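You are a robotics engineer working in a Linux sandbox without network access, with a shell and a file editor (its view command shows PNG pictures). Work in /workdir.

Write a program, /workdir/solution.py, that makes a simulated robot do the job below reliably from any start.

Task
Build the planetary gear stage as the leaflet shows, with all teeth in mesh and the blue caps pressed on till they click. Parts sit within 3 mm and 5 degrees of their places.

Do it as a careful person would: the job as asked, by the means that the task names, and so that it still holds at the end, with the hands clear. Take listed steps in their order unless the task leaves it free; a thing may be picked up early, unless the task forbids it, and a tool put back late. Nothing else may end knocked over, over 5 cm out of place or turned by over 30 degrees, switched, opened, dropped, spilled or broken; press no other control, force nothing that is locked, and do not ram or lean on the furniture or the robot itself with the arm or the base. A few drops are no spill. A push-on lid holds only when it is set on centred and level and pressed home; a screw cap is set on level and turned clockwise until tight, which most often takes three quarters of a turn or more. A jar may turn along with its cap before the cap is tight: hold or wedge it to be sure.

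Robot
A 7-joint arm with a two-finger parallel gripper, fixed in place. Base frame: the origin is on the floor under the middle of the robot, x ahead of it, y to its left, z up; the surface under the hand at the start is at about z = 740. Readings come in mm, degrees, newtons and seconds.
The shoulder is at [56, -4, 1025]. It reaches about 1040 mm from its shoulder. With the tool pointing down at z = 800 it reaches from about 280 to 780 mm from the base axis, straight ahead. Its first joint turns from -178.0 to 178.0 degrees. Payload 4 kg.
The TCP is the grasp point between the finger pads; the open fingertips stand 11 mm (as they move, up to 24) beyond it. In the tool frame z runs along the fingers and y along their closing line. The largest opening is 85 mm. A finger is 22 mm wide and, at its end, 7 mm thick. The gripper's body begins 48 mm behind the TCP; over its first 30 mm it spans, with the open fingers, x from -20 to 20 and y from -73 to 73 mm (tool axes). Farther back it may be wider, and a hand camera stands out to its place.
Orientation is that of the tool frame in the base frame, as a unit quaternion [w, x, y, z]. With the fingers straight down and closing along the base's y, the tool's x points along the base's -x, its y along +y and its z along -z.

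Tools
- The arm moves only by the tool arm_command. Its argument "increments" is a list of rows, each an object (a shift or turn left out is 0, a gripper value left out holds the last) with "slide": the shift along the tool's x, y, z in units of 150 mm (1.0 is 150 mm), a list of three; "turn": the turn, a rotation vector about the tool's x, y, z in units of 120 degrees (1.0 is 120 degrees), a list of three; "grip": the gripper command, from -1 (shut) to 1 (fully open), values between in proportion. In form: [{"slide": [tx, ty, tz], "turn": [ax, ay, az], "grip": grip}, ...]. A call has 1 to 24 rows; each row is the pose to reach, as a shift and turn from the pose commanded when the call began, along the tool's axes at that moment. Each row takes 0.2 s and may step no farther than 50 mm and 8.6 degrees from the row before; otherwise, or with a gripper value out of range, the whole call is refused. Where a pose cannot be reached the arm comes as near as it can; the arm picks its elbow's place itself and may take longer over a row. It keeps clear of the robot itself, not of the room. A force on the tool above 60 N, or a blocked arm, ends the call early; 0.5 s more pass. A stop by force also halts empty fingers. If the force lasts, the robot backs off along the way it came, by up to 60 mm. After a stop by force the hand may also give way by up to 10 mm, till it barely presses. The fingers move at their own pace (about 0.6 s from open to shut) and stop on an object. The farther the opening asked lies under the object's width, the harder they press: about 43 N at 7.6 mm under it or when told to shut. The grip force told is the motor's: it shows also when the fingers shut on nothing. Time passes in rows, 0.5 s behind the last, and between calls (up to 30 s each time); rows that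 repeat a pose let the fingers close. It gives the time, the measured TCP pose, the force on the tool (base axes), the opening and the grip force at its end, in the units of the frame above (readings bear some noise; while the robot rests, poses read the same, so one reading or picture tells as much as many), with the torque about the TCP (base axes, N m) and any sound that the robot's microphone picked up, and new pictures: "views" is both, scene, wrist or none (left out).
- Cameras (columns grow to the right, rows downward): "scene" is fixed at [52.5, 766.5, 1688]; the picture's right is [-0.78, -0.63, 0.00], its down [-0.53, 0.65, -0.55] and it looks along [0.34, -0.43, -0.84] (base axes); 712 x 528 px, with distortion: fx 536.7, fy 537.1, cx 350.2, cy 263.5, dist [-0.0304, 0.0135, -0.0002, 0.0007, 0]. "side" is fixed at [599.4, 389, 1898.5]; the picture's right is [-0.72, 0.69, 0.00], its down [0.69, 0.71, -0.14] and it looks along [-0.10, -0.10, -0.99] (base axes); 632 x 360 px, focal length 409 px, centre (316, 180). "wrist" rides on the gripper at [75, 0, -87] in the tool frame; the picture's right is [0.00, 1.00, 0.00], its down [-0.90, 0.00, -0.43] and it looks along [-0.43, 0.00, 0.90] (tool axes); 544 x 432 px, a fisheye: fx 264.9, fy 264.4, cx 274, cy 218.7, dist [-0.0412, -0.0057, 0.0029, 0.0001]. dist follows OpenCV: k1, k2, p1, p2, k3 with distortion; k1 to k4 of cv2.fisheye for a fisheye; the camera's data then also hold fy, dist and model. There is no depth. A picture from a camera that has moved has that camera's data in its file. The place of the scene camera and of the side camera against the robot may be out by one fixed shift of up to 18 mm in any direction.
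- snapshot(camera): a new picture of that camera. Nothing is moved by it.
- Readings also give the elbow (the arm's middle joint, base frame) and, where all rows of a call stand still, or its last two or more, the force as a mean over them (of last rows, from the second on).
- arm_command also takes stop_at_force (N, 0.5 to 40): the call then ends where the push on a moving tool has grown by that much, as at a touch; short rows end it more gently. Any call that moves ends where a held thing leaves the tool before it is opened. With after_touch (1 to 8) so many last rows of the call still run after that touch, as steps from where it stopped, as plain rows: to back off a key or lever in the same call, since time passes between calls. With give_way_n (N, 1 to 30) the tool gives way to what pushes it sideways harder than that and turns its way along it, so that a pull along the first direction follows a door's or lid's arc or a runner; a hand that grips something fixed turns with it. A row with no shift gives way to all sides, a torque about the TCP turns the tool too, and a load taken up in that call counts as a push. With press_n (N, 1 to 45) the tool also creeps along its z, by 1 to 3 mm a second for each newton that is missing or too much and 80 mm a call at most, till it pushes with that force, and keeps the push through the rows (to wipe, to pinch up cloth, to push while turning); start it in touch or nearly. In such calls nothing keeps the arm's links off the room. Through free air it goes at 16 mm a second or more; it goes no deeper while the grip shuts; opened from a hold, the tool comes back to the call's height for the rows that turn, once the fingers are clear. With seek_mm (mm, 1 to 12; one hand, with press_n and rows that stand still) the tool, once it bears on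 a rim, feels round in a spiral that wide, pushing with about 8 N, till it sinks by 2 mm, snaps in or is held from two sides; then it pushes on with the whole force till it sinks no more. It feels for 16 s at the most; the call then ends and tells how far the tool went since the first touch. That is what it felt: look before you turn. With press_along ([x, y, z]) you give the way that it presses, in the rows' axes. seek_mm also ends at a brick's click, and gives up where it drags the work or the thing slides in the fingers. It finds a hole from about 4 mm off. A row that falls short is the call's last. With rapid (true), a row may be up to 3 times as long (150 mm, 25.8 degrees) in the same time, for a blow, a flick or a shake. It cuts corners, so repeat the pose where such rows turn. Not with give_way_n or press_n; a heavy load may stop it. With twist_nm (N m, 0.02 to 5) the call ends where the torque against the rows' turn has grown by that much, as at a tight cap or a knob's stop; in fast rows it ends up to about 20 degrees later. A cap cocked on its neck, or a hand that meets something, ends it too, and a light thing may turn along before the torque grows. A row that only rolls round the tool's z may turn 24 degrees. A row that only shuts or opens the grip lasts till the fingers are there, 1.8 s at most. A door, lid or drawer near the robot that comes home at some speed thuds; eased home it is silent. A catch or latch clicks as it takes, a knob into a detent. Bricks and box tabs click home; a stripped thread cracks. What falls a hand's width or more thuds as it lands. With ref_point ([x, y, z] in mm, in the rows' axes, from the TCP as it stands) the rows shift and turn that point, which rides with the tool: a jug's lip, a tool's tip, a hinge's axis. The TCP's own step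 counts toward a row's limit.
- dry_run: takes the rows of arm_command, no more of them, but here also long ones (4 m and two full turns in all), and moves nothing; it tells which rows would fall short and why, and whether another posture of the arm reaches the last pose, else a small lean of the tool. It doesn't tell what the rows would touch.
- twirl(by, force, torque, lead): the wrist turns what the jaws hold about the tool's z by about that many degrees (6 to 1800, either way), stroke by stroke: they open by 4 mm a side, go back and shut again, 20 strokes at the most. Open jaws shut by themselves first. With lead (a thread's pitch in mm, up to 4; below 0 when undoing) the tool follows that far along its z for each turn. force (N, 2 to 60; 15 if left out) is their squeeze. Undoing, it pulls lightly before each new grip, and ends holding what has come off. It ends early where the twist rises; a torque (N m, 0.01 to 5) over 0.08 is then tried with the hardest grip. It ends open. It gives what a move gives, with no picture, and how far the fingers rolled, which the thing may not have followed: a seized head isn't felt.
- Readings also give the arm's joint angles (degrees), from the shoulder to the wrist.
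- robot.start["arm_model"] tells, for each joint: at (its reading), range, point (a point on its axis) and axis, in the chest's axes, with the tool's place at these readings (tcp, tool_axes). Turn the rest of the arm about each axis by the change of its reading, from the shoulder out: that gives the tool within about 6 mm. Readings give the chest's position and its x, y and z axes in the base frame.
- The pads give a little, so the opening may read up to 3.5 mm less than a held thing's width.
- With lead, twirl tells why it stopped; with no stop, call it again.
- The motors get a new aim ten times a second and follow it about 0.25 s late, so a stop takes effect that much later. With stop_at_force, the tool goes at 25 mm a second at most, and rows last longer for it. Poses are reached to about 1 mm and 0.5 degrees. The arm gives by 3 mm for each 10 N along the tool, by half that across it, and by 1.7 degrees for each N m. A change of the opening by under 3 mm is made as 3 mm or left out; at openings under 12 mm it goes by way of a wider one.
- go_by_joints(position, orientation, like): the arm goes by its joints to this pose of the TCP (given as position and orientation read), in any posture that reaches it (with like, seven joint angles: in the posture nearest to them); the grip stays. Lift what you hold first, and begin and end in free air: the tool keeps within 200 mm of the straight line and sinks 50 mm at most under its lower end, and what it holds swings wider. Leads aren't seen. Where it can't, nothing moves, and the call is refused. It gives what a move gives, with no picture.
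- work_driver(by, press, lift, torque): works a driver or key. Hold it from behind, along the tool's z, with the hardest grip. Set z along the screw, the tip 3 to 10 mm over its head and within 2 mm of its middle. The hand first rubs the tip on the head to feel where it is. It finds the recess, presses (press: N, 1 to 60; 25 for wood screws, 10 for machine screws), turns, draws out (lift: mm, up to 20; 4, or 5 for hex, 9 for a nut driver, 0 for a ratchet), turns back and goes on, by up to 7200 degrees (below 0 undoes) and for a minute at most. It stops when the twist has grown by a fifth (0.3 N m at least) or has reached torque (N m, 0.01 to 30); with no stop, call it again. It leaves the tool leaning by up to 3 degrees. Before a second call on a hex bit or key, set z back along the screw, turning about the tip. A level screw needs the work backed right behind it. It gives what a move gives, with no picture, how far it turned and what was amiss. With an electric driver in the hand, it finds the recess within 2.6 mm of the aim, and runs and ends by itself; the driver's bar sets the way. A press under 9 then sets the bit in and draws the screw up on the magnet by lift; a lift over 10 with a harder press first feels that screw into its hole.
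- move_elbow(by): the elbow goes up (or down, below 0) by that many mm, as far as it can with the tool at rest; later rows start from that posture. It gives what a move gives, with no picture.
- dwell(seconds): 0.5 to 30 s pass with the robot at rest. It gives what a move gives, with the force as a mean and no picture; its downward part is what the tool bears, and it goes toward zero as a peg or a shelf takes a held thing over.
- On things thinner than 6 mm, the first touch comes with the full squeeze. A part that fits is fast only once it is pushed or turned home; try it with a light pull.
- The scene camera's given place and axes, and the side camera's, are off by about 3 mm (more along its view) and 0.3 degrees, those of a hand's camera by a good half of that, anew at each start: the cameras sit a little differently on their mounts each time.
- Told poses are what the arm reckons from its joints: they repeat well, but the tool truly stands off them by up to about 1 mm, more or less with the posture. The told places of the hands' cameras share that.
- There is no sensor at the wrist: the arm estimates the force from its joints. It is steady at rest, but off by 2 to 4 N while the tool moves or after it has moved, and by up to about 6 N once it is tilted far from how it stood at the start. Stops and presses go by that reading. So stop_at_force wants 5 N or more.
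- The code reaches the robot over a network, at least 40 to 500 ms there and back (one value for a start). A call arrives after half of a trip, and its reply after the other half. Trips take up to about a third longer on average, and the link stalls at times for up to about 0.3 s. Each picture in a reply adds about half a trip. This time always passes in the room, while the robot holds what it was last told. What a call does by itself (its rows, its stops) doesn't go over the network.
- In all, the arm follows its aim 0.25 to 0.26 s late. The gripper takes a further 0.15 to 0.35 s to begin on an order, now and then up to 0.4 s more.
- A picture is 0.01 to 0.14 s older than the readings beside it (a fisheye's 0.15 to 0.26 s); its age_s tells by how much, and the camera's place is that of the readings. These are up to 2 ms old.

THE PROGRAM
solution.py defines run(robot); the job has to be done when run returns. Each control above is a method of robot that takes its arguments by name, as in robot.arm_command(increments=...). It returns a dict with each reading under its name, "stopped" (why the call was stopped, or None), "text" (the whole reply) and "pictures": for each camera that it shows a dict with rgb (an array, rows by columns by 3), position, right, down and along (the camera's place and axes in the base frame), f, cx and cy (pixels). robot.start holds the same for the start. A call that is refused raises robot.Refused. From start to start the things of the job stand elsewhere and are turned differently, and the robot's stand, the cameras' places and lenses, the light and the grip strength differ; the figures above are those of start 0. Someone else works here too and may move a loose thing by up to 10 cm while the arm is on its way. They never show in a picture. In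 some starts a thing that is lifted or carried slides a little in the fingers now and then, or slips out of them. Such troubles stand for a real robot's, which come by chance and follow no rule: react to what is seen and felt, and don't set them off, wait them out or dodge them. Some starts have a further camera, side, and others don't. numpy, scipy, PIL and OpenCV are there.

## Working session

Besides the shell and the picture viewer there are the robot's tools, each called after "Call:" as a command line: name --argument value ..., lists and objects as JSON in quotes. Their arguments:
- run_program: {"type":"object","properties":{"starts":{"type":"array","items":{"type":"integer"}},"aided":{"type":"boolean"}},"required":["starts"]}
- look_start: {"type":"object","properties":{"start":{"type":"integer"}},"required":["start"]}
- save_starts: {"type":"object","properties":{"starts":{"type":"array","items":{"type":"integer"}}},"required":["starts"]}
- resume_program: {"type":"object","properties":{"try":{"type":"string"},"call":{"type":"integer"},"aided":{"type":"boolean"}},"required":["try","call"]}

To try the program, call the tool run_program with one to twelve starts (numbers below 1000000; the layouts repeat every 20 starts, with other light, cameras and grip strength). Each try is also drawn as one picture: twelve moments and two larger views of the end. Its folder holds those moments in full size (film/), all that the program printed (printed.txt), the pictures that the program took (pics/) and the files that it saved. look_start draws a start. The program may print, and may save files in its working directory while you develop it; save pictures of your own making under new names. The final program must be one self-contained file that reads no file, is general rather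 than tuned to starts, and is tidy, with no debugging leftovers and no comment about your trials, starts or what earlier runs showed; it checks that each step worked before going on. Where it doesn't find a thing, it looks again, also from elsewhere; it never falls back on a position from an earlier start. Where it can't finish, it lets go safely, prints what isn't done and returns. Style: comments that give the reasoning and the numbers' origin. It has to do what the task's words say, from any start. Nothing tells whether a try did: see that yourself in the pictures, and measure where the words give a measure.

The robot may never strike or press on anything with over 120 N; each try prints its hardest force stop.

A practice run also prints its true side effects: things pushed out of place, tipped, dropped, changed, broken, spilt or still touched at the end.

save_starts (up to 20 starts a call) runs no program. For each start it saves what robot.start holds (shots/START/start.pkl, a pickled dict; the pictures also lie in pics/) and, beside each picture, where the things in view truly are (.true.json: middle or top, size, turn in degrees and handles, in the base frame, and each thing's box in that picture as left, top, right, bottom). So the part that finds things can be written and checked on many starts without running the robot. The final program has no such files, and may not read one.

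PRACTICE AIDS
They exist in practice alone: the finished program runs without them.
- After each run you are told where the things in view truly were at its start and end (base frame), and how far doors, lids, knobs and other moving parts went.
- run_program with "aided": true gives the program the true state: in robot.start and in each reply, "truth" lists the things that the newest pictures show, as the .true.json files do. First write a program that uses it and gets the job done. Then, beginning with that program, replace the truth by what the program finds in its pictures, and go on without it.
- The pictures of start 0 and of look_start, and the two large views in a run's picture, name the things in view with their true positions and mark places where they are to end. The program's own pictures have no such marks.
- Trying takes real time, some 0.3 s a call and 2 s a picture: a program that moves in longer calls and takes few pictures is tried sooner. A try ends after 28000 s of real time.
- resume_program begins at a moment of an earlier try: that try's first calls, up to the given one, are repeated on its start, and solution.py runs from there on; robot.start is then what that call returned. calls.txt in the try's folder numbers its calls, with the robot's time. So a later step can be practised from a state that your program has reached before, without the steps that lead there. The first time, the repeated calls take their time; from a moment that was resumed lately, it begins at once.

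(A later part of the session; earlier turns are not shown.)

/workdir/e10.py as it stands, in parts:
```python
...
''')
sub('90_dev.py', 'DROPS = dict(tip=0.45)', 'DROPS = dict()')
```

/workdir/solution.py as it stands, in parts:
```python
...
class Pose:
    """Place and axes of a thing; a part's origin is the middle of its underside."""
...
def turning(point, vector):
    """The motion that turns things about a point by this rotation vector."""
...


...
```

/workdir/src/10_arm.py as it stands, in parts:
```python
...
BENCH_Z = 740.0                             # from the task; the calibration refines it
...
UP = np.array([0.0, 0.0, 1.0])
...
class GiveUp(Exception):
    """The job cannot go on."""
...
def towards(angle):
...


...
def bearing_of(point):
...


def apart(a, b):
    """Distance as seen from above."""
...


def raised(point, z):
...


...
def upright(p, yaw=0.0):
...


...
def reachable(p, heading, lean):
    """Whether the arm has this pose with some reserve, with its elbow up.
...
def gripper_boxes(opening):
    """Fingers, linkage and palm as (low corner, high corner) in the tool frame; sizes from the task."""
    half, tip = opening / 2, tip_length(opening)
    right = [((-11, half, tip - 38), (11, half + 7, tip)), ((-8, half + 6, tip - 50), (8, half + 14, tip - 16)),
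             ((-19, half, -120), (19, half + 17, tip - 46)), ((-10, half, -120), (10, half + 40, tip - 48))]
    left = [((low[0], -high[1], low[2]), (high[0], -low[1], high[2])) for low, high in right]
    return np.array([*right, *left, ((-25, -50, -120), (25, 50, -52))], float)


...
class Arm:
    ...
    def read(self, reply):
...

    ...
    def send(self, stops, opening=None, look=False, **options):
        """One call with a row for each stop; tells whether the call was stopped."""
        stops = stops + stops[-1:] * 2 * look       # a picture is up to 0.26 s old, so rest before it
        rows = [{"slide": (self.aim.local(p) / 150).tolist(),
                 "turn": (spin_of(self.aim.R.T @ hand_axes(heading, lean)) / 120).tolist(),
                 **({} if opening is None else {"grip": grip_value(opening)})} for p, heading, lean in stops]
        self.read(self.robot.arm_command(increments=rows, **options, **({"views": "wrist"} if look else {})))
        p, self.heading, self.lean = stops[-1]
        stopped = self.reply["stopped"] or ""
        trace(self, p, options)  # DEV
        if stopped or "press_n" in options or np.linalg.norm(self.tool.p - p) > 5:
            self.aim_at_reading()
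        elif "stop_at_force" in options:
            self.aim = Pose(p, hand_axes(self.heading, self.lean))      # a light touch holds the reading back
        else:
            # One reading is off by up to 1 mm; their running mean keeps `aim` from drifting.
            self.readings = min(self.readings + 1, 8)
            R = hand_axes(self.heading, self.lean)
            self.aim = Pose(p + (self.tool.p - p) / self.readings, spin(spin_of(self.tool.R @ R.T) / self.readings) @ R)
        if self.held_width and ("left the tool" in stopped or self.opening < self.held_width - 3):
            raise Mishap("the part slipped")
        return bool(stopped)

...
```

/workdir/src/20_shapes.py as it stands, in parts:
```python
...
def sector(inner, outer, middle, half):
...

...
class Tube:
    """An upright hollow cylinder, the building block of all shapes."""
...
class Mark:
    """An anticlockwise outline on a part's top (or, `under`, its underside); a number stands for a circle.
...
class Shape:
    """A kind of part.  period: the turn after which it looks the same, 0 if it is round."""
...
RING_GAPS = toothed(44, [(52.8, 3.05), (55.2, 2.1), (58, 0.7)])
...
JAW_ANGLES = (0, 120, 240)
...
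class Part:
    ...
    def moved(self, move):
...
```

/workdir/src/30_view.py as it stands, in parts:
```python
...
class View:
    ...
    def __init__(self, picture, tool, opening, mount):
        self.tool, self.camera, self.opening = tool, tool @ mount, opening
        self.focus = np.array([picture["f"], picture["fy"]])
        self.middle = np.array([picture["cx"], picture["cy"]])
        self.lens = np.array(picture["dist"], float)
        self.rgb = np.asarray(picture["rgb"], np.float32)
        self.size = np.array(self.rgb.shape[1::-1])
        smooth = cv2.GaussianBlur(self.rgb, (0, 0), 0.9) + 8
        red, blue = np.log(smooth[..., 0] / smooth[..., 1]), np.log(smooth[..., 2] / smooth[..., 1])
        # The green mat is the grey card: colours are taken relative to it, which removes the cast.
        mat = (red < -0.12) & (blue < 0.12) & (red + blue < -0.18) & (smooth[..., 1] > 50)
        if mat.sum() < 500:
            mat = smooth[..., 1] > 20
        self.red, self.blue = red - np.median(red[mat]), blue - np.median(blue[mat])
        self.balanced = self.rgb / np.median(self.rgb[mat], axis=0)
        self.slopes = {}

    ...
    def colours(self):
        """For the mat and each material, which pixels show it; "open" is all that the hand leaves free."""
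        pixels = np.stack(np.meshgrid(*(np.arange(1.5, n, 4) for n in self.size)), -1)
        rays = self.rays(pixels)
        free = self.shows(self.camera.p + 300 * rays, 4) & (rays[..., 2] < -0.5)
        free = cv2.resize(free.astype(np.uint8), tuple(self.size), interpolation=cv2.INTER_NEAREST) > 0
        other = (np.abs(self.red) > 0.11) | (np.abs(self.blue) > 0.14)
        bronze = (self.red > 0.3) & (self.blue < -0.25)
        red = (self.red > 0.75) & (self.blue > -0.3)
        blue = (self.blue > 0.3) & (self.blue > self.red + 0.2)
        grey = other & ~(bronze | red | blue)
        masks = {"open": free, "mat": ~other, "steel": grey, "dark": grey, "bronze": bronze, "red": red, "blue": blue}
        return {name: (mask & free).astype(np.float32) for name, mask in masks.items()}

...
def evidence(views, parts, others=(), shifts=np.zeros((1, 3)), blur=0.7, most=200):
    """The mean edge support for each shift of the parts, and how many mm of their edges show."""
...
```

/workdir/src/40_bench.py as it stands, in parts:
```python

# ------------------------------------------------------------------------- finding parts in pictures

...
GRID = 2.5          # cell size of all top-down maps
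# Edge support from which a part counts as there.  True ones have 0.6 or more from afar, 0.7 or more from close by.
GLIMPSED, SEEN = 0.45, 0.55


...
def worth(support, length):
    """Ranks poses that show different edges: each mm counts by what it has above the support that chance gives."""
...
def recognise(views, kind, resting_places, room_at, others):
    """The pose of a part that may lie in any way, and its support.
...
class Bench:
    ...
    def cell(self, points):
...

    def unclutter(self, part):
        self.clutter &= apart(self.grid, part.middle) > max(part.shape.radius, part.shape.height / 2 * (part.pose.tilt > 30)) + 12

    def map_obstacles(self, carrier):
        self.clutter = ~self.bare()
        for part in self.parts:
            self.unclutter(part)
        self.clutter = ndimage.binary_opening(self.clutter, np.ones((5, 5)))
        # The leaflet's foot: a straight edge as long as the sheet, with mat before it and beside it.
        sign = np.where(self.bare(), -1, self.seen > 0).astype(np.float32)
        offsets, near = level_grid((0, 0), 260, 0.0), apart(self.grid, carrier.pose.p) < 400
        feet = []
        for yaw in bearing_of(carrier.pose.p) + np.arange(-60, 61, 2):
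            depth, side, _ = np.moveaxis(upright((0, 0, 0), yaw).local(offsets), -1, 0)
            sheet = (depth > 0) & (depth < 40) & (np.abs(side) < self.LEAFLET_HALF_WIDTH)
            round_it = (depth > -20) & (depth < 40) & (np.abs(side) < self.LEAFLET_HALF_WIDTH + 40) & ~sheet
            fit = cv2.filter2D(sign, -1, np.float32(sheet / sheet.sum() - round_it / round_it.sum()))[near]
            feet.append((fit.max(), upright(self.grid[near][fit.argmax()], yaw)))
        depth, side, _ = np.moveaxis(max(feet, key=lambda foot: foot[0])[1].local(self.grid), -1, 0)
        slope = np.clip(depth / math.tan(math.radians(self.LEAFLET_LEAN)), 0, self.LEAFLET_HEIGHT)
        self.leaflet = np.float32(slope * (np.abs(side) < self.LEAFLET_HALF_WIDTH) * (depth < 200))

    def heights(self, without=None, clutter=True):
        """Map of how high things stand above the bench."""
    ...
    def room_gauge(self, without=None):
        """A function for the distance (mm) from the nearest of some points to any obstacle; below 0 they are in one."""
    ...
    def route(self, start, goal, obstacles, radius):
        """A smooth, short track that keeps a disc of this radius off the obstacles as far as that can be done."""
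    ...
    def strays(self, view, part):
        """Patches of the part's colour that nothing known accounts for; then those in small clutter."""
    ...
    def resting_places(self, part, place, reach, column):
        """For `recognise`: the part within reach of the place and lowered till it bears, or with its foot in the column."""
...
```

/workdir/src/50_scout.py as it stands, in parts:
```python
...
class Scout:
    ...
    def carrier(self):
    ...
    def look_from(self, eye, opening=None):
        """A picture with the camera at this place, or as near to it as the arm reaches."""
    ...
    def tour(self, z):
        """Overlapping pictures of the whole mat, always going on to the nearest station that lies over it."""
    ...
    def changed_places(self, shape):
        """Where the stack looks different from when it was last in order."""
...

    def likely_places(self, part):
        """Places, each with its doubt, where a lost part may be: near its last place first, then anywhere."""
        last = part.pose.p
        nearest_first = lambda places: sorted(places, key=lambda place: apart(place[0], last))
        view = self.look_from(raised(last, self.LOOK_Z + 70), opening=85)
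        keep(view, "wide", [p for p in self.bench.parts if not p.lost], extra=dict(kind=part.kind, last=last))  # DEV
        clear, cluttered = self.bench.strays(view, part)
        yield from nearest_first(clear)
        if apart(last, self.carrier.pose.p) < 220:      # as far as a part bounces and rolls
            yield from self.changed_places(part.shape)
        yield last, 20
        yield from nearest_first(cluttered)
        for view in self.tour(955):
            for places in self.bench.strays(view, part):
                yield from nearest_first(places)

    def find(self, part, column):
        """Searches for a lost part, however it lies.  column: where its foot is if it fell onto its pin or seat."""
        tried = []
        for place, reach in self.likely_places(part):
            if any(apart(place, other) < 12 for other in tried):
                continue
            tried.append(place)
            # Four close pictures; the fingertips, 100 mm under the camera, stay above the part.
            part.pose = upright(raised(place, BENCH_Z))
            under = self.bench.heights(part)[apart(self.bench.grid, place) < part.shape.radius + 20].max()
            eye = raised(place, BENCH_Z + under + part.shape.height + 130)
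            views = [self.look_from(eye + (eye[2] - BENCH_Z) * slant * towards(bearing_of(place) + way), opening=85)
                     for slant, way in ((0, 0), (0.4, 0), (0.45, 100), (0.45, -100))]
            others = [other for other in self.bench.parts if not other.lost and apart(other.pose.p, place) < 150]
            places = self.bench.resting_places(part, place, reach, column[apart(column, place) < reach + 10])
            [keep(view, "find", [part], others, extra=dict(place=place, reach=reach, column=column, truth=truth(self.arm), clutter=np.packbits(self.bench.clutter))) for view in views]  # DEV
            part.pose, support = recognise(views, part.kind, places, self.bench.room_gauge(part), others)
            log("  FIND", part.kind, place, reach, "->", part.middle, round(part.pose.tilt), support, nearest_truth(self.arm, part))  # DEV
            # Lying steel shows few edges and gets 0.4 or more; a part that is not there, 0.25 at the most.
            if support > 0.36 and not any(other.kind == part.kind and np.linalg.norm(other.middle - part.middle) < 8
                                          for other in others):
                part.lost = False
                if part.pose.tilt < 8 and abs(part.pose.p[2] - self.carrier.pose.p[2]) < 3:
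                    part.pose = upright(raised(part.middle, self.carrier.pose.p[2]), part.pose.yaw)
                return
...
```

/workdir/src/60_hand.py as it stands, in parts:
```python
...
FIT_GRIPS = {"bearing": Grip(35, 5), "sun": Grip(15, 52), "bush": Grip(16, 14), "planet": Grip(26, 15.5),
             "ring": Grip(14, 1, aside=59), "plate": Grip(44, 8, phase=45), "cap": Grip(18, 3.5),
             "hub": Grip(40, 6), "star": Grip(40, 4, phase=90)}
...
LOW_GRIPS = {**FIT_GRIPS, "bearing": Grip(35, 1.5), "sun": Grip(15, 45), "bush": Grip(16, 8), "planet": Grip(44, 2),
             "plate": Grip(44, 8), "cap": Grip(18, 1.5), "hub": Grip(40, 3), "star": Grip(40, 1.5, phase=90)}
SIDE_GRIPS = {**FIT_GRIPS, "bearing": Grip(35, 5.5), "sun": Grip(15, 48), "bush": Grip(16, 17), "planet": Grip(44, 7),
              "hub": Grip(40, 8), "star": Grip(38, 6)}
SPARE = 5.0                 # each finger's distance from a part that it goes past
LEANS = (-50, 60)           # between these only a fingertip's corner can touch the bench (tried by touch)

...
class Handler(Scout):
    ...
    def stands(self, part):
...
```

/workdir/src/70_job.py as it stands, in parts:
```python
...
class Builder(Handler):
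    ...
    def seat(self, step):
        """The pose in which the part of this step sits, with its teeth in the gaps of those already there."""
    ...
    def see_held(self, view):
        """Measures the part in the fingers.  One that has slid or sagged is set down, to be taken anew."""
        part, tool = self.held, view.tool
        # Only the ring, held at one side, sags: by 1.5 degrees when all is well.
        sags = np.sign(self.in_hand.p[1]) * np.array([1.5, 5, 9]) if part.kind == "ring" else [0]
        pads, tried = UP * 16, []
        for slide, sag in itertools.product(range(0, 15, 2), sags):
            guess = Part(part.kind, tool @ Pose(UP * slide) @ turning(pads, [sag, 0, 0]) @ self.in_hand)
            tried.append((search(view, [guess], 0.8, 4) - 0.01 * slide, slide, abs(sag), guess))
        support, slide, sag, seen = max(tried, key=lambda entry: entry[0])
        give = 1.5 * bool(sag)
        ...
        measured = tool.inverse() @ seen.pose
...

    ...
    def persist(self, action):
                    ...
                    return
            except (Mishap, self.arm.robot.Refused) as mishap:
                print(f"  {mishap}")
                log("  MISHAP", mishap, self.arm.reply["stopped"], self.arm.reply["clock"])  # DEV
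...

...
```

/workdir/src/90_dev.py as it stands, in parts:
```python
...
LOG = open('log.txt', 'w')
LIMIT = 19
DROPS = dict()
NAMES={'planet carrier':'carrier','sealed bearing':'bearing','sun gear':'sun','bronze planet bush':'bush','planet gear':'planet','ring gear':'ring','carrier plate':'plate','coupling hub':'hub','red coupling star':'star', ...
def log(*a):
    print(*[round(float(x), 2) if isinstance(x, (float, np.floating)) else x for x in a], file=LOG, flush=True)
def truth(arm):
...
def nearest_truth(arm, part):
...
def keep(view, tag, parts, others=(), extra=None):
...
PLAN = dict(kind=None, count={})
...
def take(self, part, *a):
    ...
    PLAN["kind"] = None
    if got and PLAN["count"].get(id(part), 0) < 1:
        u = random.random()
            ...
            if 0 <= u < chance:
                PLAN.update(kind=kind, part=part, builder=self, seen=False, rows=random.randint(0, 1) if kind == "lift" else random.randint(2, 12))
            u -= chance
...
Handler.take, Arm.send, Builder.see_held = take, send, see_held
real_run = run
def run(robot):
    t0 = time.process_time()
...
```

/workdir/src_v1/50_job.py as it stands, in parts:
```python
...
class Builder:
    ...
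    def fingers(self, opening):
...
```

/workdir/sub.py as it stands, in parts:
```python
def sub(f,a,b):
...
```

View /workdir/runs/035_start21/film.png

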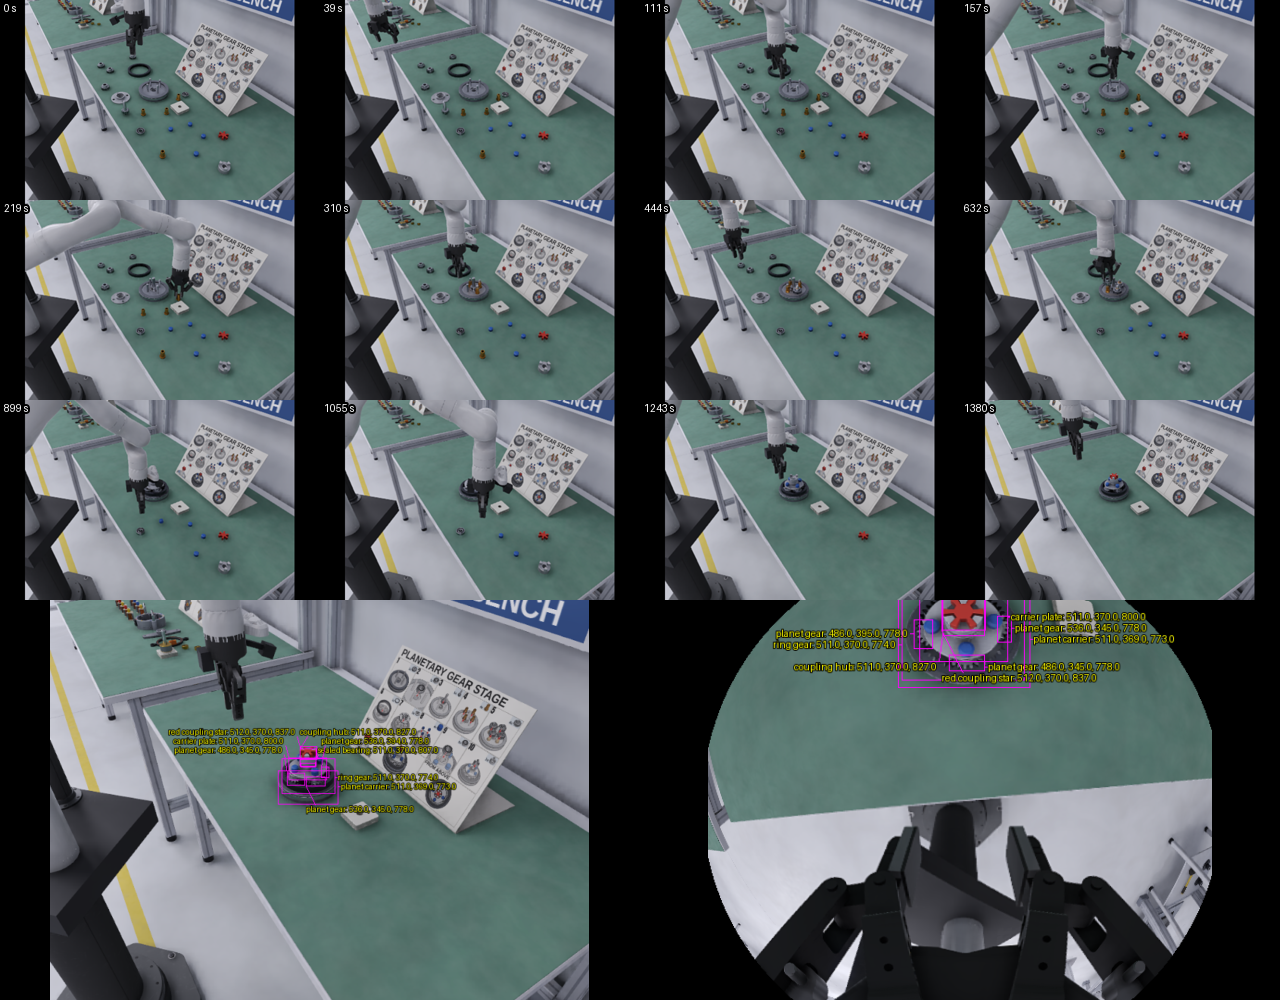

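```bash
cd /workdir && cp -r src src_v2 && for f in src/[1-7]*.py; do grep -n -v "# DEV" $f | awk -v f=$f '{s=$0; sub(/^[0-9]+:/,"",s); if (length(s)>120) print f": "length(s)": "$0}'; done | cut -c1-200; python -m pyflakes --version; python -m pycodestyle --version; cat sub.py; cat mkresume.py
```

```text
src/10_arm.py: 123: 197:            self.read(self.robot.arm_command(increments=[{"turn": (twist * k / 10 / 120).tolist()} for k in range(1, 11)]))
src/20_shapes.py: 121: 176:    "ring": Shape("dark", 360 / 44, [Tube(53, 66, 0, 16)], [Mark(66, 15.7, +1), Mark(RING_GAPS, 15.7, channel="light")]),
src/20_shapes.py: 125: 184:                 [Mark(20, 17, +1), Mark(7.4, 17, -1), *[Mark(sector(10.5, 19.7, a, 15), 28.5, +1, 0.7) for a in JAW_ANGLES],
src/30_view.py: 121: 175:        support = np.array([evidence([view], [part.moved(move) for part in parts], others, shifts)[0] for move in moves])
src/40_bench.py: 125: 110:        tried = np.array([worth(*evidence(views, [part.moved(move)], others, step * neighbours, 0.7 + (step > 1) * 0.5, 120))
src/40_bench.py: 130: 186:        self.clutter &= apart(self.grid, part.middle) > max(part.shape.radius, part.shape.height / 2 * (part.pose.tilt > 30)) + 12
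src/40_bench.py: 124: 217:        from_clutter = (ndimage.distance_transform_edt(~self.clutter) - ndimage.distance_transform_edt(self.clutter)) * GRID
src/40_bench.py: 121: 238:        gap = cv2.distanceTransform(np.uint8(~obstacles), cv2.DIST_L2, 3)[self.cell(tracks)].clip(0, 200) * GRID - radius
src/40_bench.py: 124: 260:        """For `recognise`: the part within reach of the place and lowered till it bears, or with its foot in the column."""
src/50_scout.py: 122: 36:        track = bench.route(arm.aim.p, p, heights > (5 if self.held else 90), self.held.shape.radius if self.held else 70)
src/50_scout.py: 125: 86:        stations = {(distance, bearing, lean) for distance, lean in ((430, 8), (620, 14)) for bearing in range(-60, 121, 26)}
src/60_hand.py: 128: 219:        tables = (SIDE_GRIPS,) if 45 <= part.pose.tilt <= 135 else (LOW_GRIPS,) if self.stands(part) else (LOW_GRIPS, FIT_GRIPS)
src/70_job.py: 124: 57:            if all(reachable(p + UP * up, heading + turn, lean) for up in (0, 115 - step.seat) for turn in (-slack, slack)):
src/70_job.py: 122: 181:        return min(loose, key=lambda part: (self.stands(part) and not part.lost, apart(part.pose.p, self.carrier.pose.p)))
def sub(f,a,b):
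    f='/workdir/src/'+f
    s=open(f).read(); assert s.count(a)==1,(f,a,s.count(a)); open(f,'w').write(s.replace(a,b))
"""python mkresume.py run nstack probe : builds solution.py that resumes with a stack of nstack parts"""
from dev import *
run, n, probe = sys.argv[1], int(sys.argv[2]), sys.argv[3]
v=[v for v in load(run) if v.tag=='inspect' and len(v.parts)==n][0]
m=v.tool.inverse()@v.camera
src=''.join(open(f).read() for f in sorted(glob.glob('/workdir/src/*.py')))
src+=f'''
def resumed(robot):
    robot.start["pictures"] = robot.snapshot(camera="wrist")["pictures"]
    b = Builder(robot)
    b.mount = Pose({m.p.tolist()}, np.array({m.R.tolist()}))
    b.stack = [Part(k, Pose(p, np.array(R))) for k, p, R in {[(p.kind,p.pose.p.tolist(),p.pose.R.tolist()) for p in v.parts]}]
    b.bench.parts = list(b.stack)
    views = []
    for view in b.tour(955):
        b.bench.add(view); views.append(view)
    b.bench.parts += [p for p in detect(views) if apart(p.pose.p, b.carrier.pose.p) > 80]
    b.bench.map_obstacles(b.carrier)
    b.inspect()
    return b
'''+open(probe).read()
open('/workdir/solution.py','w').write(src)
compile(src,'s','exec')
steps=[l.split() for l in open(glob.glob(f'/workdir/runs/{run}/log.txt')[0]) if l.startswith('==')]
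t=float(steps[n-1][-1]); print(steps[n-1])
print([l for l in open(glob.glob(f'/workdir/runs/{run}/calls.txt')[0]) if len(l.split())>1 and l.split()[1].replace('.','').isdigit() and abs(float(l.split()[1])-t)<0.06])
python3.13: No module named pyflakes
python3.13: No module named pycodestyle
```

```bash
cd /workdir && cat > e15.py <<'E'
from sub import sub
# ---- arm
sub('10_arm.py','''            self.read(self.robot.arm_command(increments=[{"turn": (twist * k / 10 / 120).tolist()} for k in range(1, 11)]))
''','''            rows = [{"turn": (twist * share / 120).tolist()} for share in np.linspace(0.1, 1, 10)]
            self.read(self.robot.arm_command(increments=rows))
''')
sub('10_arm.py','''    """Fingers, linkage and palm as (low corner, high corner) in the tool frame; sizes from the task."""''',
 '''    """Fingers, linkage and palm as (low corner, high corner) in the tool frame; from the task and the pictures."""''')
sub('10_arm.py','''        """One call with a row for each stop; tells whether the call was stopped."""
''','''        """One call with a row for each stop, in its units of 150 mm and 120 degrees; tells whether it was stopped."""
''')
sub('10_arm.py','''self.opening < self.held_width - 3):
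''','''self.opening < self.held_width - 3):
''')
# ---- shapes
sub('20_shapes.py','''    "ring": Shape("dark", 360 / 44, [Tube(53, 66, 0, 16)], [Mark(66, 15.7, +1), Mark(RING_GAPS, 15.7, channel="light")]),
''','''    "ring": Shape("dark", 360 / 44, [Tube(53, 66, 0, 16)],
                  [Mark(66, 15.7, +1), Mark(RING_GAPS, 15.7, channel="light")]),
''')
sub('20_shapes.py','''                 [Mark(20, 17, +1), Mark(7.4, 17, -1), *[Mark(sector(10.5, 19.7, a, 15), 28.5, +1, 0.7) for a in JAW_ANGLES],
''','''                 [Mark(20, 17, +1), Mark(7.4, 17, -1),
                  *[Mark(sector(10.5, 19.7, a, 15), 28.5, +1, 0.7) for a in JAW_ANGLES],
''')
# ---- view
sub('30_view.py','''        support = np.array([evidence([view], [part.moved(move) for part in parts], others, shifts)[0] for move in moves])
''','''        support = np.array([evidence([view], [part.moved(move) for part in parts], others, shifts)[0]
                            for move in moves])
''')
sub('30_view.py','''        smooth = cv2.GaussianBlur(self.rgb, (0, 0), 0.9) + 8
''','''        smooth = cv2.GaussianBlur(self.rgb, (0, 0), 0.9) + 8       # the offset keeps dark grain from giving colour
''')
sub('30_view.py','''        other = (np.abs(self.red) > 0.11)''','''        # Each limit lies about halfway between the log ratios of two materials.
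        other = (np.abs(self.red) > 0.11)''')
# ---- bench
sub('40_bench.py','''        tried = np.array([worth(*evidence(views, [part.moved(move)], others, step * neighbours, 0.7 + (step > 1) * 0.5, 120))
''','''        blur = 1.2 if step > 1 else 0.7
        tried = np.array([worth(*evidence(views, [part.moved(move)], others, step * neighbours, blur, 120))
''')
sub('40_bench.py','''    def unclutter(self, part):
        self.clutter &= apart(self.grid, part.middle) > max(part.shape.radius, part.shape.height / 2 * (part.pose.tilt > 30)) + 12

''','')
sub('40_bench.py','''        for part in self.parts:
            self.unclutter(part)
''','''        for part in self.parts:         # 12 mm take in its shadow and the mat that it hides
            self.clutter &= apart(self.grid, part.middle) > part.shape.radius + 12
''')
sub('40_bench.py','''        from_clutter = (ndimage.distance_transform_edt(~self.clutter) - ndimage.distance_transform_edt(self.clutter)) * GRID
''','''        outside, inside = (ndimage.distance_transform_edt(mask) * GRID for mask in (~self.clutter, self.clutter))
        from_clutter = outside - inside
''')
sub('40_bench.py','''        gap = cv2.distanceTransform(np.uint8(~obstacles), cv2.DIST_L2, 3)[self.cell(tracks)].clip(0, 200) * GRID - radius
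''','''        free = cv2.distanceTransform(np.uint8(~obstacles), cv2.DIST_L2, 3).clip(0, 200) * GRID
        gap = free[self.cell(tracks)] - radius
''')
sub('40_bench.py','''        """For `recognise`: the part within reach of the place and lowered till it bears, or with its foot in the column."""''',
'''        """For `recognise`: the part near the place and lowered till it bears, or with its foot in the column."""''')
sub('40_bench.py','''# Edge support from which a part counts as there.  True ones have 0.6 or more from afar, 0.7 or more from close by.
GLIMPSED, SEEN = 0.45, 0.55
''','''# Edge support from which a part counts as there.  Chance gives 0.3 at most.  A standing part gives 0.6 from
# afar and 0.7 from close by; lying steel shows few edges and gives 0.4.
RECOGNISED, GLIMPSED, SEEN = 0.36, 0.45, 0.55
''')
# ---- scout
sub('50_scout.py','''        track = bench.route(arm.aim.p, p, heights > (5 if self.held else 90), self.held.shape.radius if self.held else 70)
''','''        # An empty hand, 70 mm in radius, goes round tall things only.
        too_high, radius = (5, self.held.shape.radius) if self.held else (90, 70)
        track = bench.route(arm.aim.p, p, heights > too_high, radius)
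''')
sub('50_scout.py','''        stations = {(distance, bearing, lean) for distance, lean in ((430, 8), (620, 14)) for bearing in range(-60, 121, 26)}
        choice = stations
''','''        choice = stations = {(distance, bearing, lean) for distance, lean in ((430, 8), (620, 14))
                             for bearing in range(-60, 121, 26)}
''')
s=open('src/50_scout.py').read()
a=s.index('    def likely_places(self, part):'); b=s.index('# ------------------------------------------',a) if '# ------------------------------------------' in s[a:] else len(s)
new='''    def likely_places(self, part):
        """Places, each with its doubt, where a lost part may be: near its last place first, then anywhere."""
        last = part.pose.p
        nearest_first = functools.partial(sorted, key=lambda place: apart(place[0], last))
        view = self.look_from(raised(last, self.LOOK_Z + 70), opening=85)
        keep(view, "wide", [p for p in self.bench.parts if not p.lost], extra=dict(kind=part.kind, last=last))  # DEV
        clear, cluttered = self.bench.strays(view, part)
        yield from nearest_first(clear)
        if apart(last, self.carrier.pose.p) < 220:      # as far as a part bounces and rolls
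            yield from self.changed_places(part.shape)
        yield last, 20
        yield from nearest_first(cluttered)
        for view in self.tour(955):
            for places in self.bench.strays(view, part):
                yield from nearest_first(places)

    def examine(self, part, place, reach, column, turn):
        """Takes four close pictures of a place; tells whether the lost part is there, and sets its pose."""
        part.pose = upright(raised(place, BENCH_Z))
        under = self.bench.heights(part)[apart(self.bench.grid, place) < part.shape.radius + 20].max()
        height = under + part.shape.height + 130        # the fingertips, 100 mm under the camera, stay above it
        views = [self.look_from(part.pose.p + height * (UP + slant * towards(bearing_of(place) + way + turn)), 85)
                 for slant, way in ((0, 0), (0.4, 0), (0.45, 100), (0.45, -100))]
        others = [other for other in self.bench.parts if not other.lost and apart(other.pose.p, place) < 150]
        places = self.bench.resting_places(part, place, reach, column[apart(column, place) < reach + 10])
        [keep(view, "find", [part], others, extra=dict(place=place, reach=reach, column=column, truth=truth(self.arm), clutter=np.packbits(self.bench.clutter))) for view in views]  # DEV
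        part.pose, support = recognise(views, part.kind, places, self.bench.room_gauge(part), others)
        log("  FIND", part.kind, place, reach, "->", part.middle, round(part.pose.tilt), support, nearest_truth(self.arm, part))  # DEV
        if part.pose.tilt < 8 and abs(part.pose.p[2] - self.carrier.pose.p[2]) < 3:
            part.pose = upright(raised(part.middle, self.carrier.pose.p[2]), part.pose.yaw)
        twin = any(other.kind == part.kind and np.linalg.norm(other.middle - part.middle) < 8 for other in others)
        return support > RECOGNISED and not twin

    def find(self, part, column):
        """Searches for a lost part, however it lies.  column: where its foot is if it fell onto its pin or seat."""
        last = part.pose
        for turn in (0, 180):       # the second round looks at each place from the other side
            tried = []
            for place, reach in self.likely_places(part):
                if not any(apart(place, other) < 12 for other in tried):
                    tried.append(place)
                    if self.examine(part, place, reach, column, turn):
                        part.lost = False
                        return
                    part.pose = last
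        raise GiveUp(f"a {part.kind} is not to be found")
'''
open('src/50_scout.py','w').write(s[:a]+new+("\n\n"+s[b:] if b<len(s) else ""))
# ---- hand
sub('60_hand.py','''LEANS = (-50, 60)           # between these only a fingertip's corner can touch the bench (tried by touch)''',
'''LEANS = (-50, 60)           # beyond these a camera box meets the bench before a fingertip's corner does''')
sub('60_hand.py','''        tables = (SIDE_GRIPS,) if 45 <= part.pose.tilt <= 135 else (LOW_GRIPS,) if self.stands(part) else (LOW_GRIPS, FIT_GRIPS)
        leans = range(0, 44, 3) if self.stands(part) else range(LEANS[0], LEANS[1] + 1, 5)
''','''        if self.stands(part):
            tables, leans = [LOW_GRIPS], range(0, 44, 3)
        else:
            tables = [SIDE_GRIPS] if 45 <= part.pose.tilt <= 135 else [LOW_GRIPS, FIT_GRIPS]
            leans = range(LEANS[0], LEANS[1] + 1, 5)
''')
# ---- job
sub('70_job.py','''            if all(reachable(p + UP * up, heading + turn, lean) for up in (0, 115 - step.seat) for turn in (-slack, slack)):
''','''            if all(reachable(p + UP * up, heading + turn, lean)
                   for up in (0, 115 - step.seat) for turn in (-slack, slack)):
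''')
sub('70_job.py','''        return min(loose, key=lambda part: (self.stands(part) and not part.lost, apart(part.pose.p, self.carrier.pose.p)))
''','''        fallen = [part for part in loose if part.lost or not self.stands(part)]
        return min(fallen or loose, key=lambda part: apart(part.pose.p, self.carrier.pose.p))
''')
sub('70_job.py','''        """Measures the part in the fingers.  One that has slid or sagged is set down, to be taken anew."""''',
'''        """Measures the part in the fingers.  One that has slid too far for its seat is set down and taken anew."""''')
sub('70_job.py','''            except (Mishap, self.arm.robot.Refused) as mishap:
''','''            except (Mishap, self.arm.robot.Refused, ValueError) as mishap:      # the last: a fit had nothing to go on
''')
E
python e15.py; grep -n "unclutter" src/*.py; tail -5 src/50_scout.py; head -5 src/60_hand.py; grep -rn "LEANS\b" src/*.py | head; ls probes
```

```text
                    if self.examine(part, place, reach, column, turn):
                        part.lost = False
                        return
                    part.pose = last
        raise GiveUp(f"a {part.kind} is not to be found")


# ---------------------------------------------------------------------------- taking and setting down

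# width: of the part between the pads.  station: where along its axis the fingertips end.  aside: how far
src/60_hand.py:22:LEANS = (-50, 60)           # beyond these a camera box meets the bench before a fingertip's corner does
src/60_hand.py:48:        if LEANS[0] - 2 <= choice <= LEANS[1] + 2:
src/60_hand.py:223:            leans = range(LEANS[0], LEANS[1] + 1, 5)
carry.py
lean.py
ring1.py
ring2.py
ring3.py
way.py
```

```bash
cd /workdir && cat > e16.py <<'E'
from sub import sub
sub('60_hand.py','''# beyond these a camera box meets the bench before a fingertip's corner does''','''# between these only a fingertip's corner can touch the bench (measured by touch)''')
sub('30_view.py','''        # Each limit lies about halfway between the log ratios of two materials.
''','''        # The limits lie between the log ratios that the materials have in the wrist camera's pictures.
''')
sub('90_dev.py','''real_run = run
''','''SHIFTS = dict()
def shifting(cls, name):
    real, count = getattr(cls, name), [0]
    def wrapped(self, *a, **k):
        count[0] += 1
        if count[0] in SHIFTS.get(name, ()):
            move = Pose(random.uniform(50, 100) * towards(bearing_of(self.carrier.pose.p) + 180 + random.uniform(-100, 100))) @ turning(self.carrier.pose.p, [0, 0, random.uniform(-30, 30)])
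            before = self.carrier.pose.p
            for part in self.stack:
                part.pose = move @ part.pose
            log("  FORCED SHIFT", name, self.carrier.pose.p - before)
        return real(self, *a, **k)
    setattr(cls, name, wrapped)
for name in ("calibrate", "advance", "insert"):
    shifting(Builder, name)
real_run = run
''')
E
python e16.py; cat src/*.py | sed 's/^SHIFTS = dict()/SHIFTS = dict(calibrate=[1], advance=[4, 10, 17, 23], insert=[1, 3, 9, 16, 20])/' > solution.py; python -c "import ast;ast.parse(open('solution.py').read())" && grep -n "^SHIFTS" solution.py
```

```text
1788:SHIFTS = dict(calibrate=[1], advance=[4, 10, 17, 23], insert=[1, 3, 9, 16, 20])
```

Call:
run_program --starts '[22]' --aided true

```text
start 22: the program ran to its end; ended at 1241 s after 403 calls; force stops 0; side effects: none; picture: runs/036_start22/film.png
truly, at the start (base frame, mm): planet carrier middle [399.0, 454.0, 773.0], turned -117.0 degrees; sealed bearing middle [560.0, 142.0, 745.0], turned -52.0 degrees; sealed bearing middle [226.0, 345.0, 745.0], turned 5.0 degrees; sun gear middle [293.0, 307.0, 778.0], turned -138.0 degrees; bronze planet bush middle [594.0, 404.0, 755.0], turned -75.0 degrees; planet gear middle [8.0, 527.0, 752.0], turned -178.0 degrees; bronze planet bush middle [393.0, 236.0, 755.0], turned -133.0 degrees; planet gear middle [241.0, 789.0, 752.0], turned -74.0 degrees; bronze planet bush middle [730.0, 80.0, 755.0], turned 171.0 degrees; planet gear middle [133.0, 660.0, 752.0], turned 135.0 degrees; bronze planet bush middle [347.0, 284.0, 755.0], turned 92.0 degrees; planet gear middle [-43.0, 672.0, 752.0], turned 112.0 degrees; ring gear middle [270.0, 633.0, 748.0], turned -42.0 degrees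; carrier plate middle [129.0, 455.0, 749.0], turned -56.0 degrees; coupling hub middle [496.0, 182.0, 754.0], turned 119.0 degrees; red coupling star middle [499.0, 64.0, 746.0], turned 23.0 degrees
truly, at the end (base frame, mm): planet carrier middle [399.0, 454.0, 773.0], turned -117.0 degrees; sealed bearing middle [399.0, 454.0, 807.0], turned -50.0 degrees; sealed bearing middle [399.0, 454.0, 759.0], turned -58.0 degrees; sun gear middle [399.0, 454.0, 792.0], turned -167.0 degrees; bronze planet bush middle [415.0, 485.0, 775.0], turned -49.0 degrees; planet gear middle [368.0, 470.0, 778.0], turned -124.0 degrees; bronze planet bush middle [368.0, 470.0, 775.0], turned -12.0 degrees; planet gear middle [415.0, 486.0, 778.0], turned -80.0 degrees; bronze planet bush middle [383.0, 423.0, 775.0], turned 59.0 degrees; planet gear middle [430.0, 439.0, 778.0], turned 12.0 degrees; bronze planet bush middle [430.0, 438.0, 775.0], turned 16.0 degrees; planet gear middle [384.0, 423.0, 778.0], turned -78.0 degrees; ring gear middle [399.0, 454.0, 774.0], turned -103.0 degrees; carrier plate middle [399.0, 454.0, 800.0], turned -117.0 degrees; coupling hub middle [399.0, 454.0, 827.0], turned 121.0 degrees; red coupling star middle [400.0, 454.0, 837.0], turned 62.0 degrees
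  the carrier was not where it had been
  the sun touched something on its way
  the carrier was not where it had been
  the carrier was not where it had been
  the carrier was not where it had been
The gear stage is built.
```

```bash
cd /workdir; grep -E -A7 "FORCED SHIFT" runs/036_start22/log.txt | cut -c1-170 | head -110
```

```text
  FORCED SHIFT calibrate [ 21.86 -45.62   0.  ]
  carrier [-21.23  46.73   0.  ] 0.95
calib 0.9 [-0.83 -1.5 ] [ 75.92  -0.18 -88.65] [-0.36 -0.07 -0.06] [398.85 453.61 739.62] -26.97
  stack [ 0.1   0.21 -0.  ] -0.03 0.91
== bearing None 108.9
  joints [59.3, 34.1, 9.6, 92.2, -6.4, 54.3, 5.5]
  stack [ 0.15  0.   -0.  ] -0.01 0.9
  grasp bearing range 385 tilt 0 room 16.9 turn 20 lean 0 shift 0 (35, 5)
--
  FORCED SHIFT insert [ 35.29 -47.13   0.  ]
  held [ 0.14 -0.04 -0.54] [ 0.   -0.    0.03] 0 0 0.78 0.79 [ 0.78  0.72  0.22 -0.14 -0.08 -0.1  -0.16 -0.21] TRUE off [0.38 0.68 0.18] tilt 0
  sunk 0
  stack [ 5.96 -0.78  0.  ] -7.99 0.07
  carrier [-40.83  47.92   0.  ] 0.95
  MISHAP the carrier was not where it had been None 135.5
  SET DOWN bearing [263.21 390.29 768.21] turn 0 lean -0 True
    call stop6 [-0.01 -0.09  3.59] [ 2.7  0.4 -0.2] row 22: the force on the tool changed 
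--
  FORCED SHIFT insert [-48.66  12.     0.  ]
    call stop12 [ 0.14  0.58 21.11] [ 0.2 -1.3 -0.3] row 11: the force on the tool changed 
  MISHAP the sun touched something on its way stopped in row 11: the force on the tool changed by as much as was asked; the commanded pose now lies on the row's line, as 
  SET DOWN sun [222.27 514.67 815.89] turn 0 lean 0 True
    call stop6 [ 0.13 -0.07  4.81] [ 1.  -2.6  1.6] row 19: the force on the tool changed 
  joints [73.6, 41.3, 2.2, 82.4, -1.7, 56.4, 1.5]
  FORCED SHIFT advance [ 17.28 -64.78   0.  ]
  stack [2.07 4.63 0.  ] 7.52 0.05
  carrier [29.86 48.17  0.  ] 0.94
  stack [-0.12  0.42 -0.  ] -0.28 0.89
  grasp sun range 540 tilt 0 room 62.0 turn 0 lean 0 shift 0 (15, 52)
  see [-0.38 -2.39 -0.  ] -0.21 0.98 0.98
  grasp sun range 537 tilt 0 room 61.7 turn 0 lean 0 shift 0 (15, 52)
  see [-0.12  0.06 -0.42] 0.06 0.94 0.96
--
  FORCED SHIFT insert [ 56.9  -52.08   0.  ]
  held [ 0.3  -0.04 -0.54] [0.   0.   0.01] 0 0 0.73 0.75 [ 0.73  0.66  0.31  0.   -0.13 -0.14 -0.15 -0.19] TRUE off [ 0.3  -0.03  0.7 ] tilt 0
  sunk 0
  stack [-4.   -5.61 -0.  ] -3.44 0.05
  carrier [-52.72  57.6    0.  ] 0.75
  MISHAP the carrier was not where it had been None 456.9
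  SET DOWN planet [398.97 310.52 778.8 ] turn 0 lean -0 True
    call stop6 [-0.57 -0.12  3.8 ] [ 1.  -1.1  2.2] row 19: the force on the tool changed 
--
  FORCED SHIFT advance [-86.62  31.28   0.  ]
  stack [ 9.99 -1.65  0.  ] -7.91 0.04
  carrier [ 76.57 -29.6    0.  ] 0.78
  stack [ 0.97 -0.31 -0.  ] -0.21 0.73
  grasp planet range 460 tilt 0 room 40.9 turn 0 lean 0 shift 0 (26, 15.5)
  see [ 0.09 -0.71 -0.  ] -0.32 0.98 0.98
  grasp planet range 459 tilt 0 room 41.6 turn 0 lean 0 shift 0 (26, 15.5)
  see [-0.19  0.23 -0.46] -0.02 0.87 0.87
--
  FORCED SHIFT advance [-34.15 -82.19   0.  ]
  stack [-3.69  7.39  0.  ] -4.03 0.05
  carrier [38.03 74.98  0.  ] 0.69
  stack [ 0.14 -0.15 -0.  ] -0.1 0.65
  grasp cap range 460 tilt 0 room 25.3 turn 0 lean 0 shift 0 (18, 3.5)
  see [-1.1  -0.8  -0.38] 0.0 0.9 1.0
  grasp cap range 459 tilt 0 room 24.9 turn 0 lean 0 shift 0 (18, 3.5)
  see [-0.05 -0.01 -0.36] -0.0 0.72 0.89
--
  FORCED SHIFT insert [ 12.67 -89.57   0.  ]
  held [-1.05 -0.02  0.54] [-0.   -0.    0.01] 0 0 0.54 0.75 [ 0.54  0.5   0.06 -0.02 -0.04 -0.06 -0.08 -0.1 ] 
  sunk 0
  stack [-4.43 -6.96 -0.  ] 7.86 0.03
  carrier [-8.22 96.99  0.  ] 0.72
  MISHAP the carrier was not where it had been None 834.4
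  SET DOWN cap [357.64 297.65 766.89] turn -0 lean 0 True
    call stop6 [ 0.16 -0.45  3.21] [ 2.2 -2.2  3.2] row 19: the force on the tool changed 
--
  FORCED SHIFT insert [ 27.88 -80.72   0.  ]
  held [-0.72 -0.19  0.08] [-0.  0.  0.] 0 0 0.39 0.41 [ 0.39  0.39  0.14  0.01  0.03  0.02  0.   -0.02] 
  sunk 0
  stack [1.63 7.11 0.  ] 7.98 0.08
  carrier [-29.11  73.53   0.  ] 0.72
  MISHAP the carrier was not where it had been None 1013.2
  SET DOWN cap [386.01 325.73 767.08] turn 0 lean 0 True
    call stop6 [ 0.19 -0.03  3.42] [-0.1 -3.2  0.6] row 19: the force on the tool changed 
--
  FORCED SHIFT advance [-86.23  11.83   0.  ]
  stack [ 0.14 -7.33  0.  ] 0.99 0.05
  carrier [86.25 -4.73  0.  ] 0.71
  stack [-0.28  0.25  0.  ] -0.66 0.67
  grasp bearing range 521 tilt 0 room 26.8 turn 0 lean 0 shift 0 (35, 5)
  see [-1.56  0.9  -0.38] 0.01 1.0 1.0
  grasp bearing range 520 tilt 0 room 25.0 turn 0 lean 0 shift 0 (35, 5)
  see [-0.08  0.15  0.33] -0.04 1.0 1.0
```

```bash
cd /workdir && python - <<'E'
import glob,re
import numpy as np
for f in sorted(glob.glob('runs/0[23]*/log.txt')):
    L=open(f).read().split('\n')
    car=None; step=None; t0=None
    for i,l in enumerate(L):
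        if l.startswith('calib'):
            m=re.findall(r'\[([^\]]*)\]',l); car=np.array(m[-1].split(),float)
        if l.startswith('=='): step=l.split()[1]
        if 'MISHAP the part slipped' in l:
            nxt=[x for x in L[i:i+25] if 'FIND' in x]
            d=''
            if nxt and car is not None:
                m=re.findall(r'\[([^\]]*)\]',nxt[0]); p=np.array(m[1].split(),float); d=f"dist {np.linalg.norm((p-car)[:2]):.0f} z {p[2]:.0f} "+nxt[0].split(']')[2][:10]
            print(f.split('/')[1],step,L[i-1].strip()[:24].split('[')[0],'|',l.split('stopped')[-1][:12],d)
E
```

```text
022_start18 sun call   |  in row 5: t dist 359 z 753  101 0.42 
022_start3 bush call   |  in row 4: t dist 183 z 749  97 0.76 T
022_start3 bush call   |  in row 10:  dist 123 z 755  180 0.87 
022_start3 bush call stop6  |  in row 14:  dist 199 z 750  97 0.79 T
022_start3 bush call   |  in row 5: t dist 234 z 754  0 0.95 TR
022_start3 cap call   |  in row 9: t dist 106 z 748  90 0.82 
023_start18 bearing call   |  in row 5: t dist 156 z 746  0 0.99 
023_start18 bush call   |  in row 10:  dist 188 z 755  0 0.95 
023_start18 bush call   |  in row 8: t dist 143 z 755  0 0.95 
023_start18 ring call   |  in row 6: t dist 150 z 748  0 0.91 
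023_start18 ring call   |  in row 5: t dist 145 z 748  0 0.92 
023_start18 ring call   |  in row 4: t dist 150 z 748  0 0.92 
023_start18 ring call   |  in row 5: t dist 150 z 748  0 0.89 
023_start18 ring call   |  in row 5: t dist 146 z 748  0 0.91 
023_start18 ring call   |  in row 5: t dist 147 z 748  0 0.92 
023_start18 ring call   |  in row 5: t dist 144 z 748  0 0.92 
023_start18 ring call   |  in row 5: t dist 158 z 748  0 0.92 
023_start18 ring call   |  in row 6: t dist 146 z 748  0 0.92 
023_start18 ring call   |  in row 5: t dist 145 z 748  0 0.92 
023_start18 ring call   |  in row 5: t dist 155 z 748  0 0.93 
023_start18 ring call   |  in row 6: t dist 148 z 748  0 0.92 
023_start18 ring call   |  in row 5: t 
023_start3 planet call   |  in row 10:  dist 136 z 752  0 0.97 
024_start18 ring call   |  in row 6: t dist 147 z 748  0 0.91 TR
024_start18 ring call   |  in row 6: t dist 149 z 748  0 0.92 TR
024_start18 ring call   |  in row 5: t dist 148 z 748  0 0.91 TR
024_start18 ring call   |  in row 5: t dist 148 z 748  0 0.92 TR
024_start18 ring call   |  in row 6: t dist 158 z 748  0 0.92 TR
024_start18 ring call   |  in row 5: t dist 143 z 748  0 0.91 TR
024_start18 ring call   |  in row 5: t dist 144 z 748  0 0.91 TR
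024_start18 ring call   |  in row 5: t dist 147 z 748  0 0.92 TR
024_start18 ring call   |  in row 5: t dist 145 z 748  0 0.92 TR
024_start18 ring call   |  in row 6: t dist 154 z 748  0 0.92 TR
024_start18 ring call   |  in row 6: t dist 149 z 748  0 0.92 TR
024_start18 ring call   |  in row 5: t 
025_start18 None call   | MISHAP the p 
026_start18 None call   | MISHAP the p dist 349 z 795  47 0.07 T
027_start6 SLIDE call stop15  |  in row 19:  
031_start18 bush call   |  in row 8: t dist 187 z 750  97 0.81 
031_start19 bush call   |  in row 4: t dist 209 z 749  97 0.67 
032_start41 ring call   |  in row 6: t dist 210 z 747  0 0.87 
032_start41 cap call   |  in row 12:  dist 199 z 747  180 0.92 
032_start59 bush call   |  in row 10:  dist 404 z 755  0 0.95 
032_start59 hub call   |  in row 8: t dist 258 z 754  0 0.86 
035_start20 planet call stop6  |  in row 11:  
035_start21 bush call   |  in row 9: t dist 296 z 756  0 0.95 
035_start21 planet call   |  in row 5: t dist 351 z 752  0 0.93 
035_start21 plate call   |  in row 5: t dist 160 z 749  0 0.98 
035_start21 cap call   |  in row 9: t dist 173 z 747  180 0.91 
035_start21 star call   |  in row 8: t dist 341 z 746  0 0.94 
035_start21 star call   |  in row 4: t dist 341 z 746  0 0.95 
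```

```bash
cd /workdir && grep -B8 -A16 "MISHAP" runs/035_start20/log.txt | cut -c1-190
```

```text
  stack [ 0.81 -0.12 -0.  ] 0.12 0.67
  grasp planet range 876 tilt 0 room 82.5 turn 0 lean 30 shift 0 (44, 2)
  see [ 2.89  1.1  -0.3 ] -0.8 0.99 0.98
  grasp planet range 878 tilt 0 room 85.0 turn 0 lean 30 shift 0 (44, 2)
  see [-0.14  0.45 -1.03] 0.06 0.96 0.96
  in hand [-7.79 -0.2  25.79] 44.4 40.9
  SET DOWN planet [352.67 562.22 765.93] turn -0 lean 30 True
    call stop6 [ 0.13  0.68 23.57] [ 1.2 -0.7 -0.7] row 11: the held thing left the tool; 
  MISHAP the part slipped stopped in row 11: the held thing left the tool; the commanded pose is now the measured one 508.5
  SET DOWN planet [352.67 562.22 765.93] turn -0 lean 30 True
    call stop6 [-0.17  0.28 23.87] [ 1.3 -0.9 -0.5] row 13: the force on the tool changed 
    call stop6 [-0.27 -0.02 23.87] [ 1.5 -1.3 -0.2] row 3: the force on the tool changed  
  joints [60.0, 42.0, -3.6, 99.0, 14.0, 9.3, -12.9]
  stack [ 0.11 -0.1  -0.  ] 0.07 0.78
  grasp planet range 640 tilt 0 room 46.0 turn 0 lean 0 shift 0 (26, 15.5)
  see [ 0.35 -0.31 -0.  ] -0.18 0.99 0.99
  grasp planet range 640 tilt 0 room 46.0 turn 0 lean 0 shift 0 (26, 15.5)
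  see [-0.49  0.26 -0.11] 0.17 0.95 0.85
  in hand [ 0.18 -0.1  39.81] 25.6 40.9
  held [ 0.81  0.09 -1.13] [0.   0.   0.27] 0 0 0.72 0.76 [ 0.72  0.62  0.23 -0.09 -0.2  -0.26 -0.29 -0.31] 
  sunk 0
  stack [-0.24  0.01  0.  ] 0.06 0.84
    call stop10 [-0.12 -0.1  11.09] [ 0.  -0.8 -0.6] row 15: the force on the tool changed 
    call pres8 [ 0.28  0.   -8.  ] [-3.2 -3.3  6.2]  
    call pres5 [0. 0. 0.] [-2.8 -3.   3.9]  
```

```bash
cd /workdir && python - <<'E'
from sub import sub
sub('90_dev.py','''    if got and PLAN["count"].get(id(part), 0) < 1:''','''    if got and PLAN["count"].get(id(part), 0) < 1 and (not ONLY or part.kind in ONLY):''')
sub('90_dev.py','''DROPS = dict()
''','''DROPS = dict()
ONLY = ()
''')
E
cat src/*.py | sed 's/^DROPS = dict()/DROPS = dict(carry=1)/; s/^ONLY = ()/ONLY = ("sun",)/; s/^LIMIT = 19/LIMIT = 2/; s/random.randint(2, 12))/random.randint(2, 7))/' > solution.py; python -c "import ast;ast.parse(open('solution.py').read())" && grep -n "^DROPS\|^ONLY\|^LIMIT" solution.py
```

```text
1721:LIMIT = 2
1722:DROPS = dict(carry=1)
1723:ONLY = ("sun",)
```

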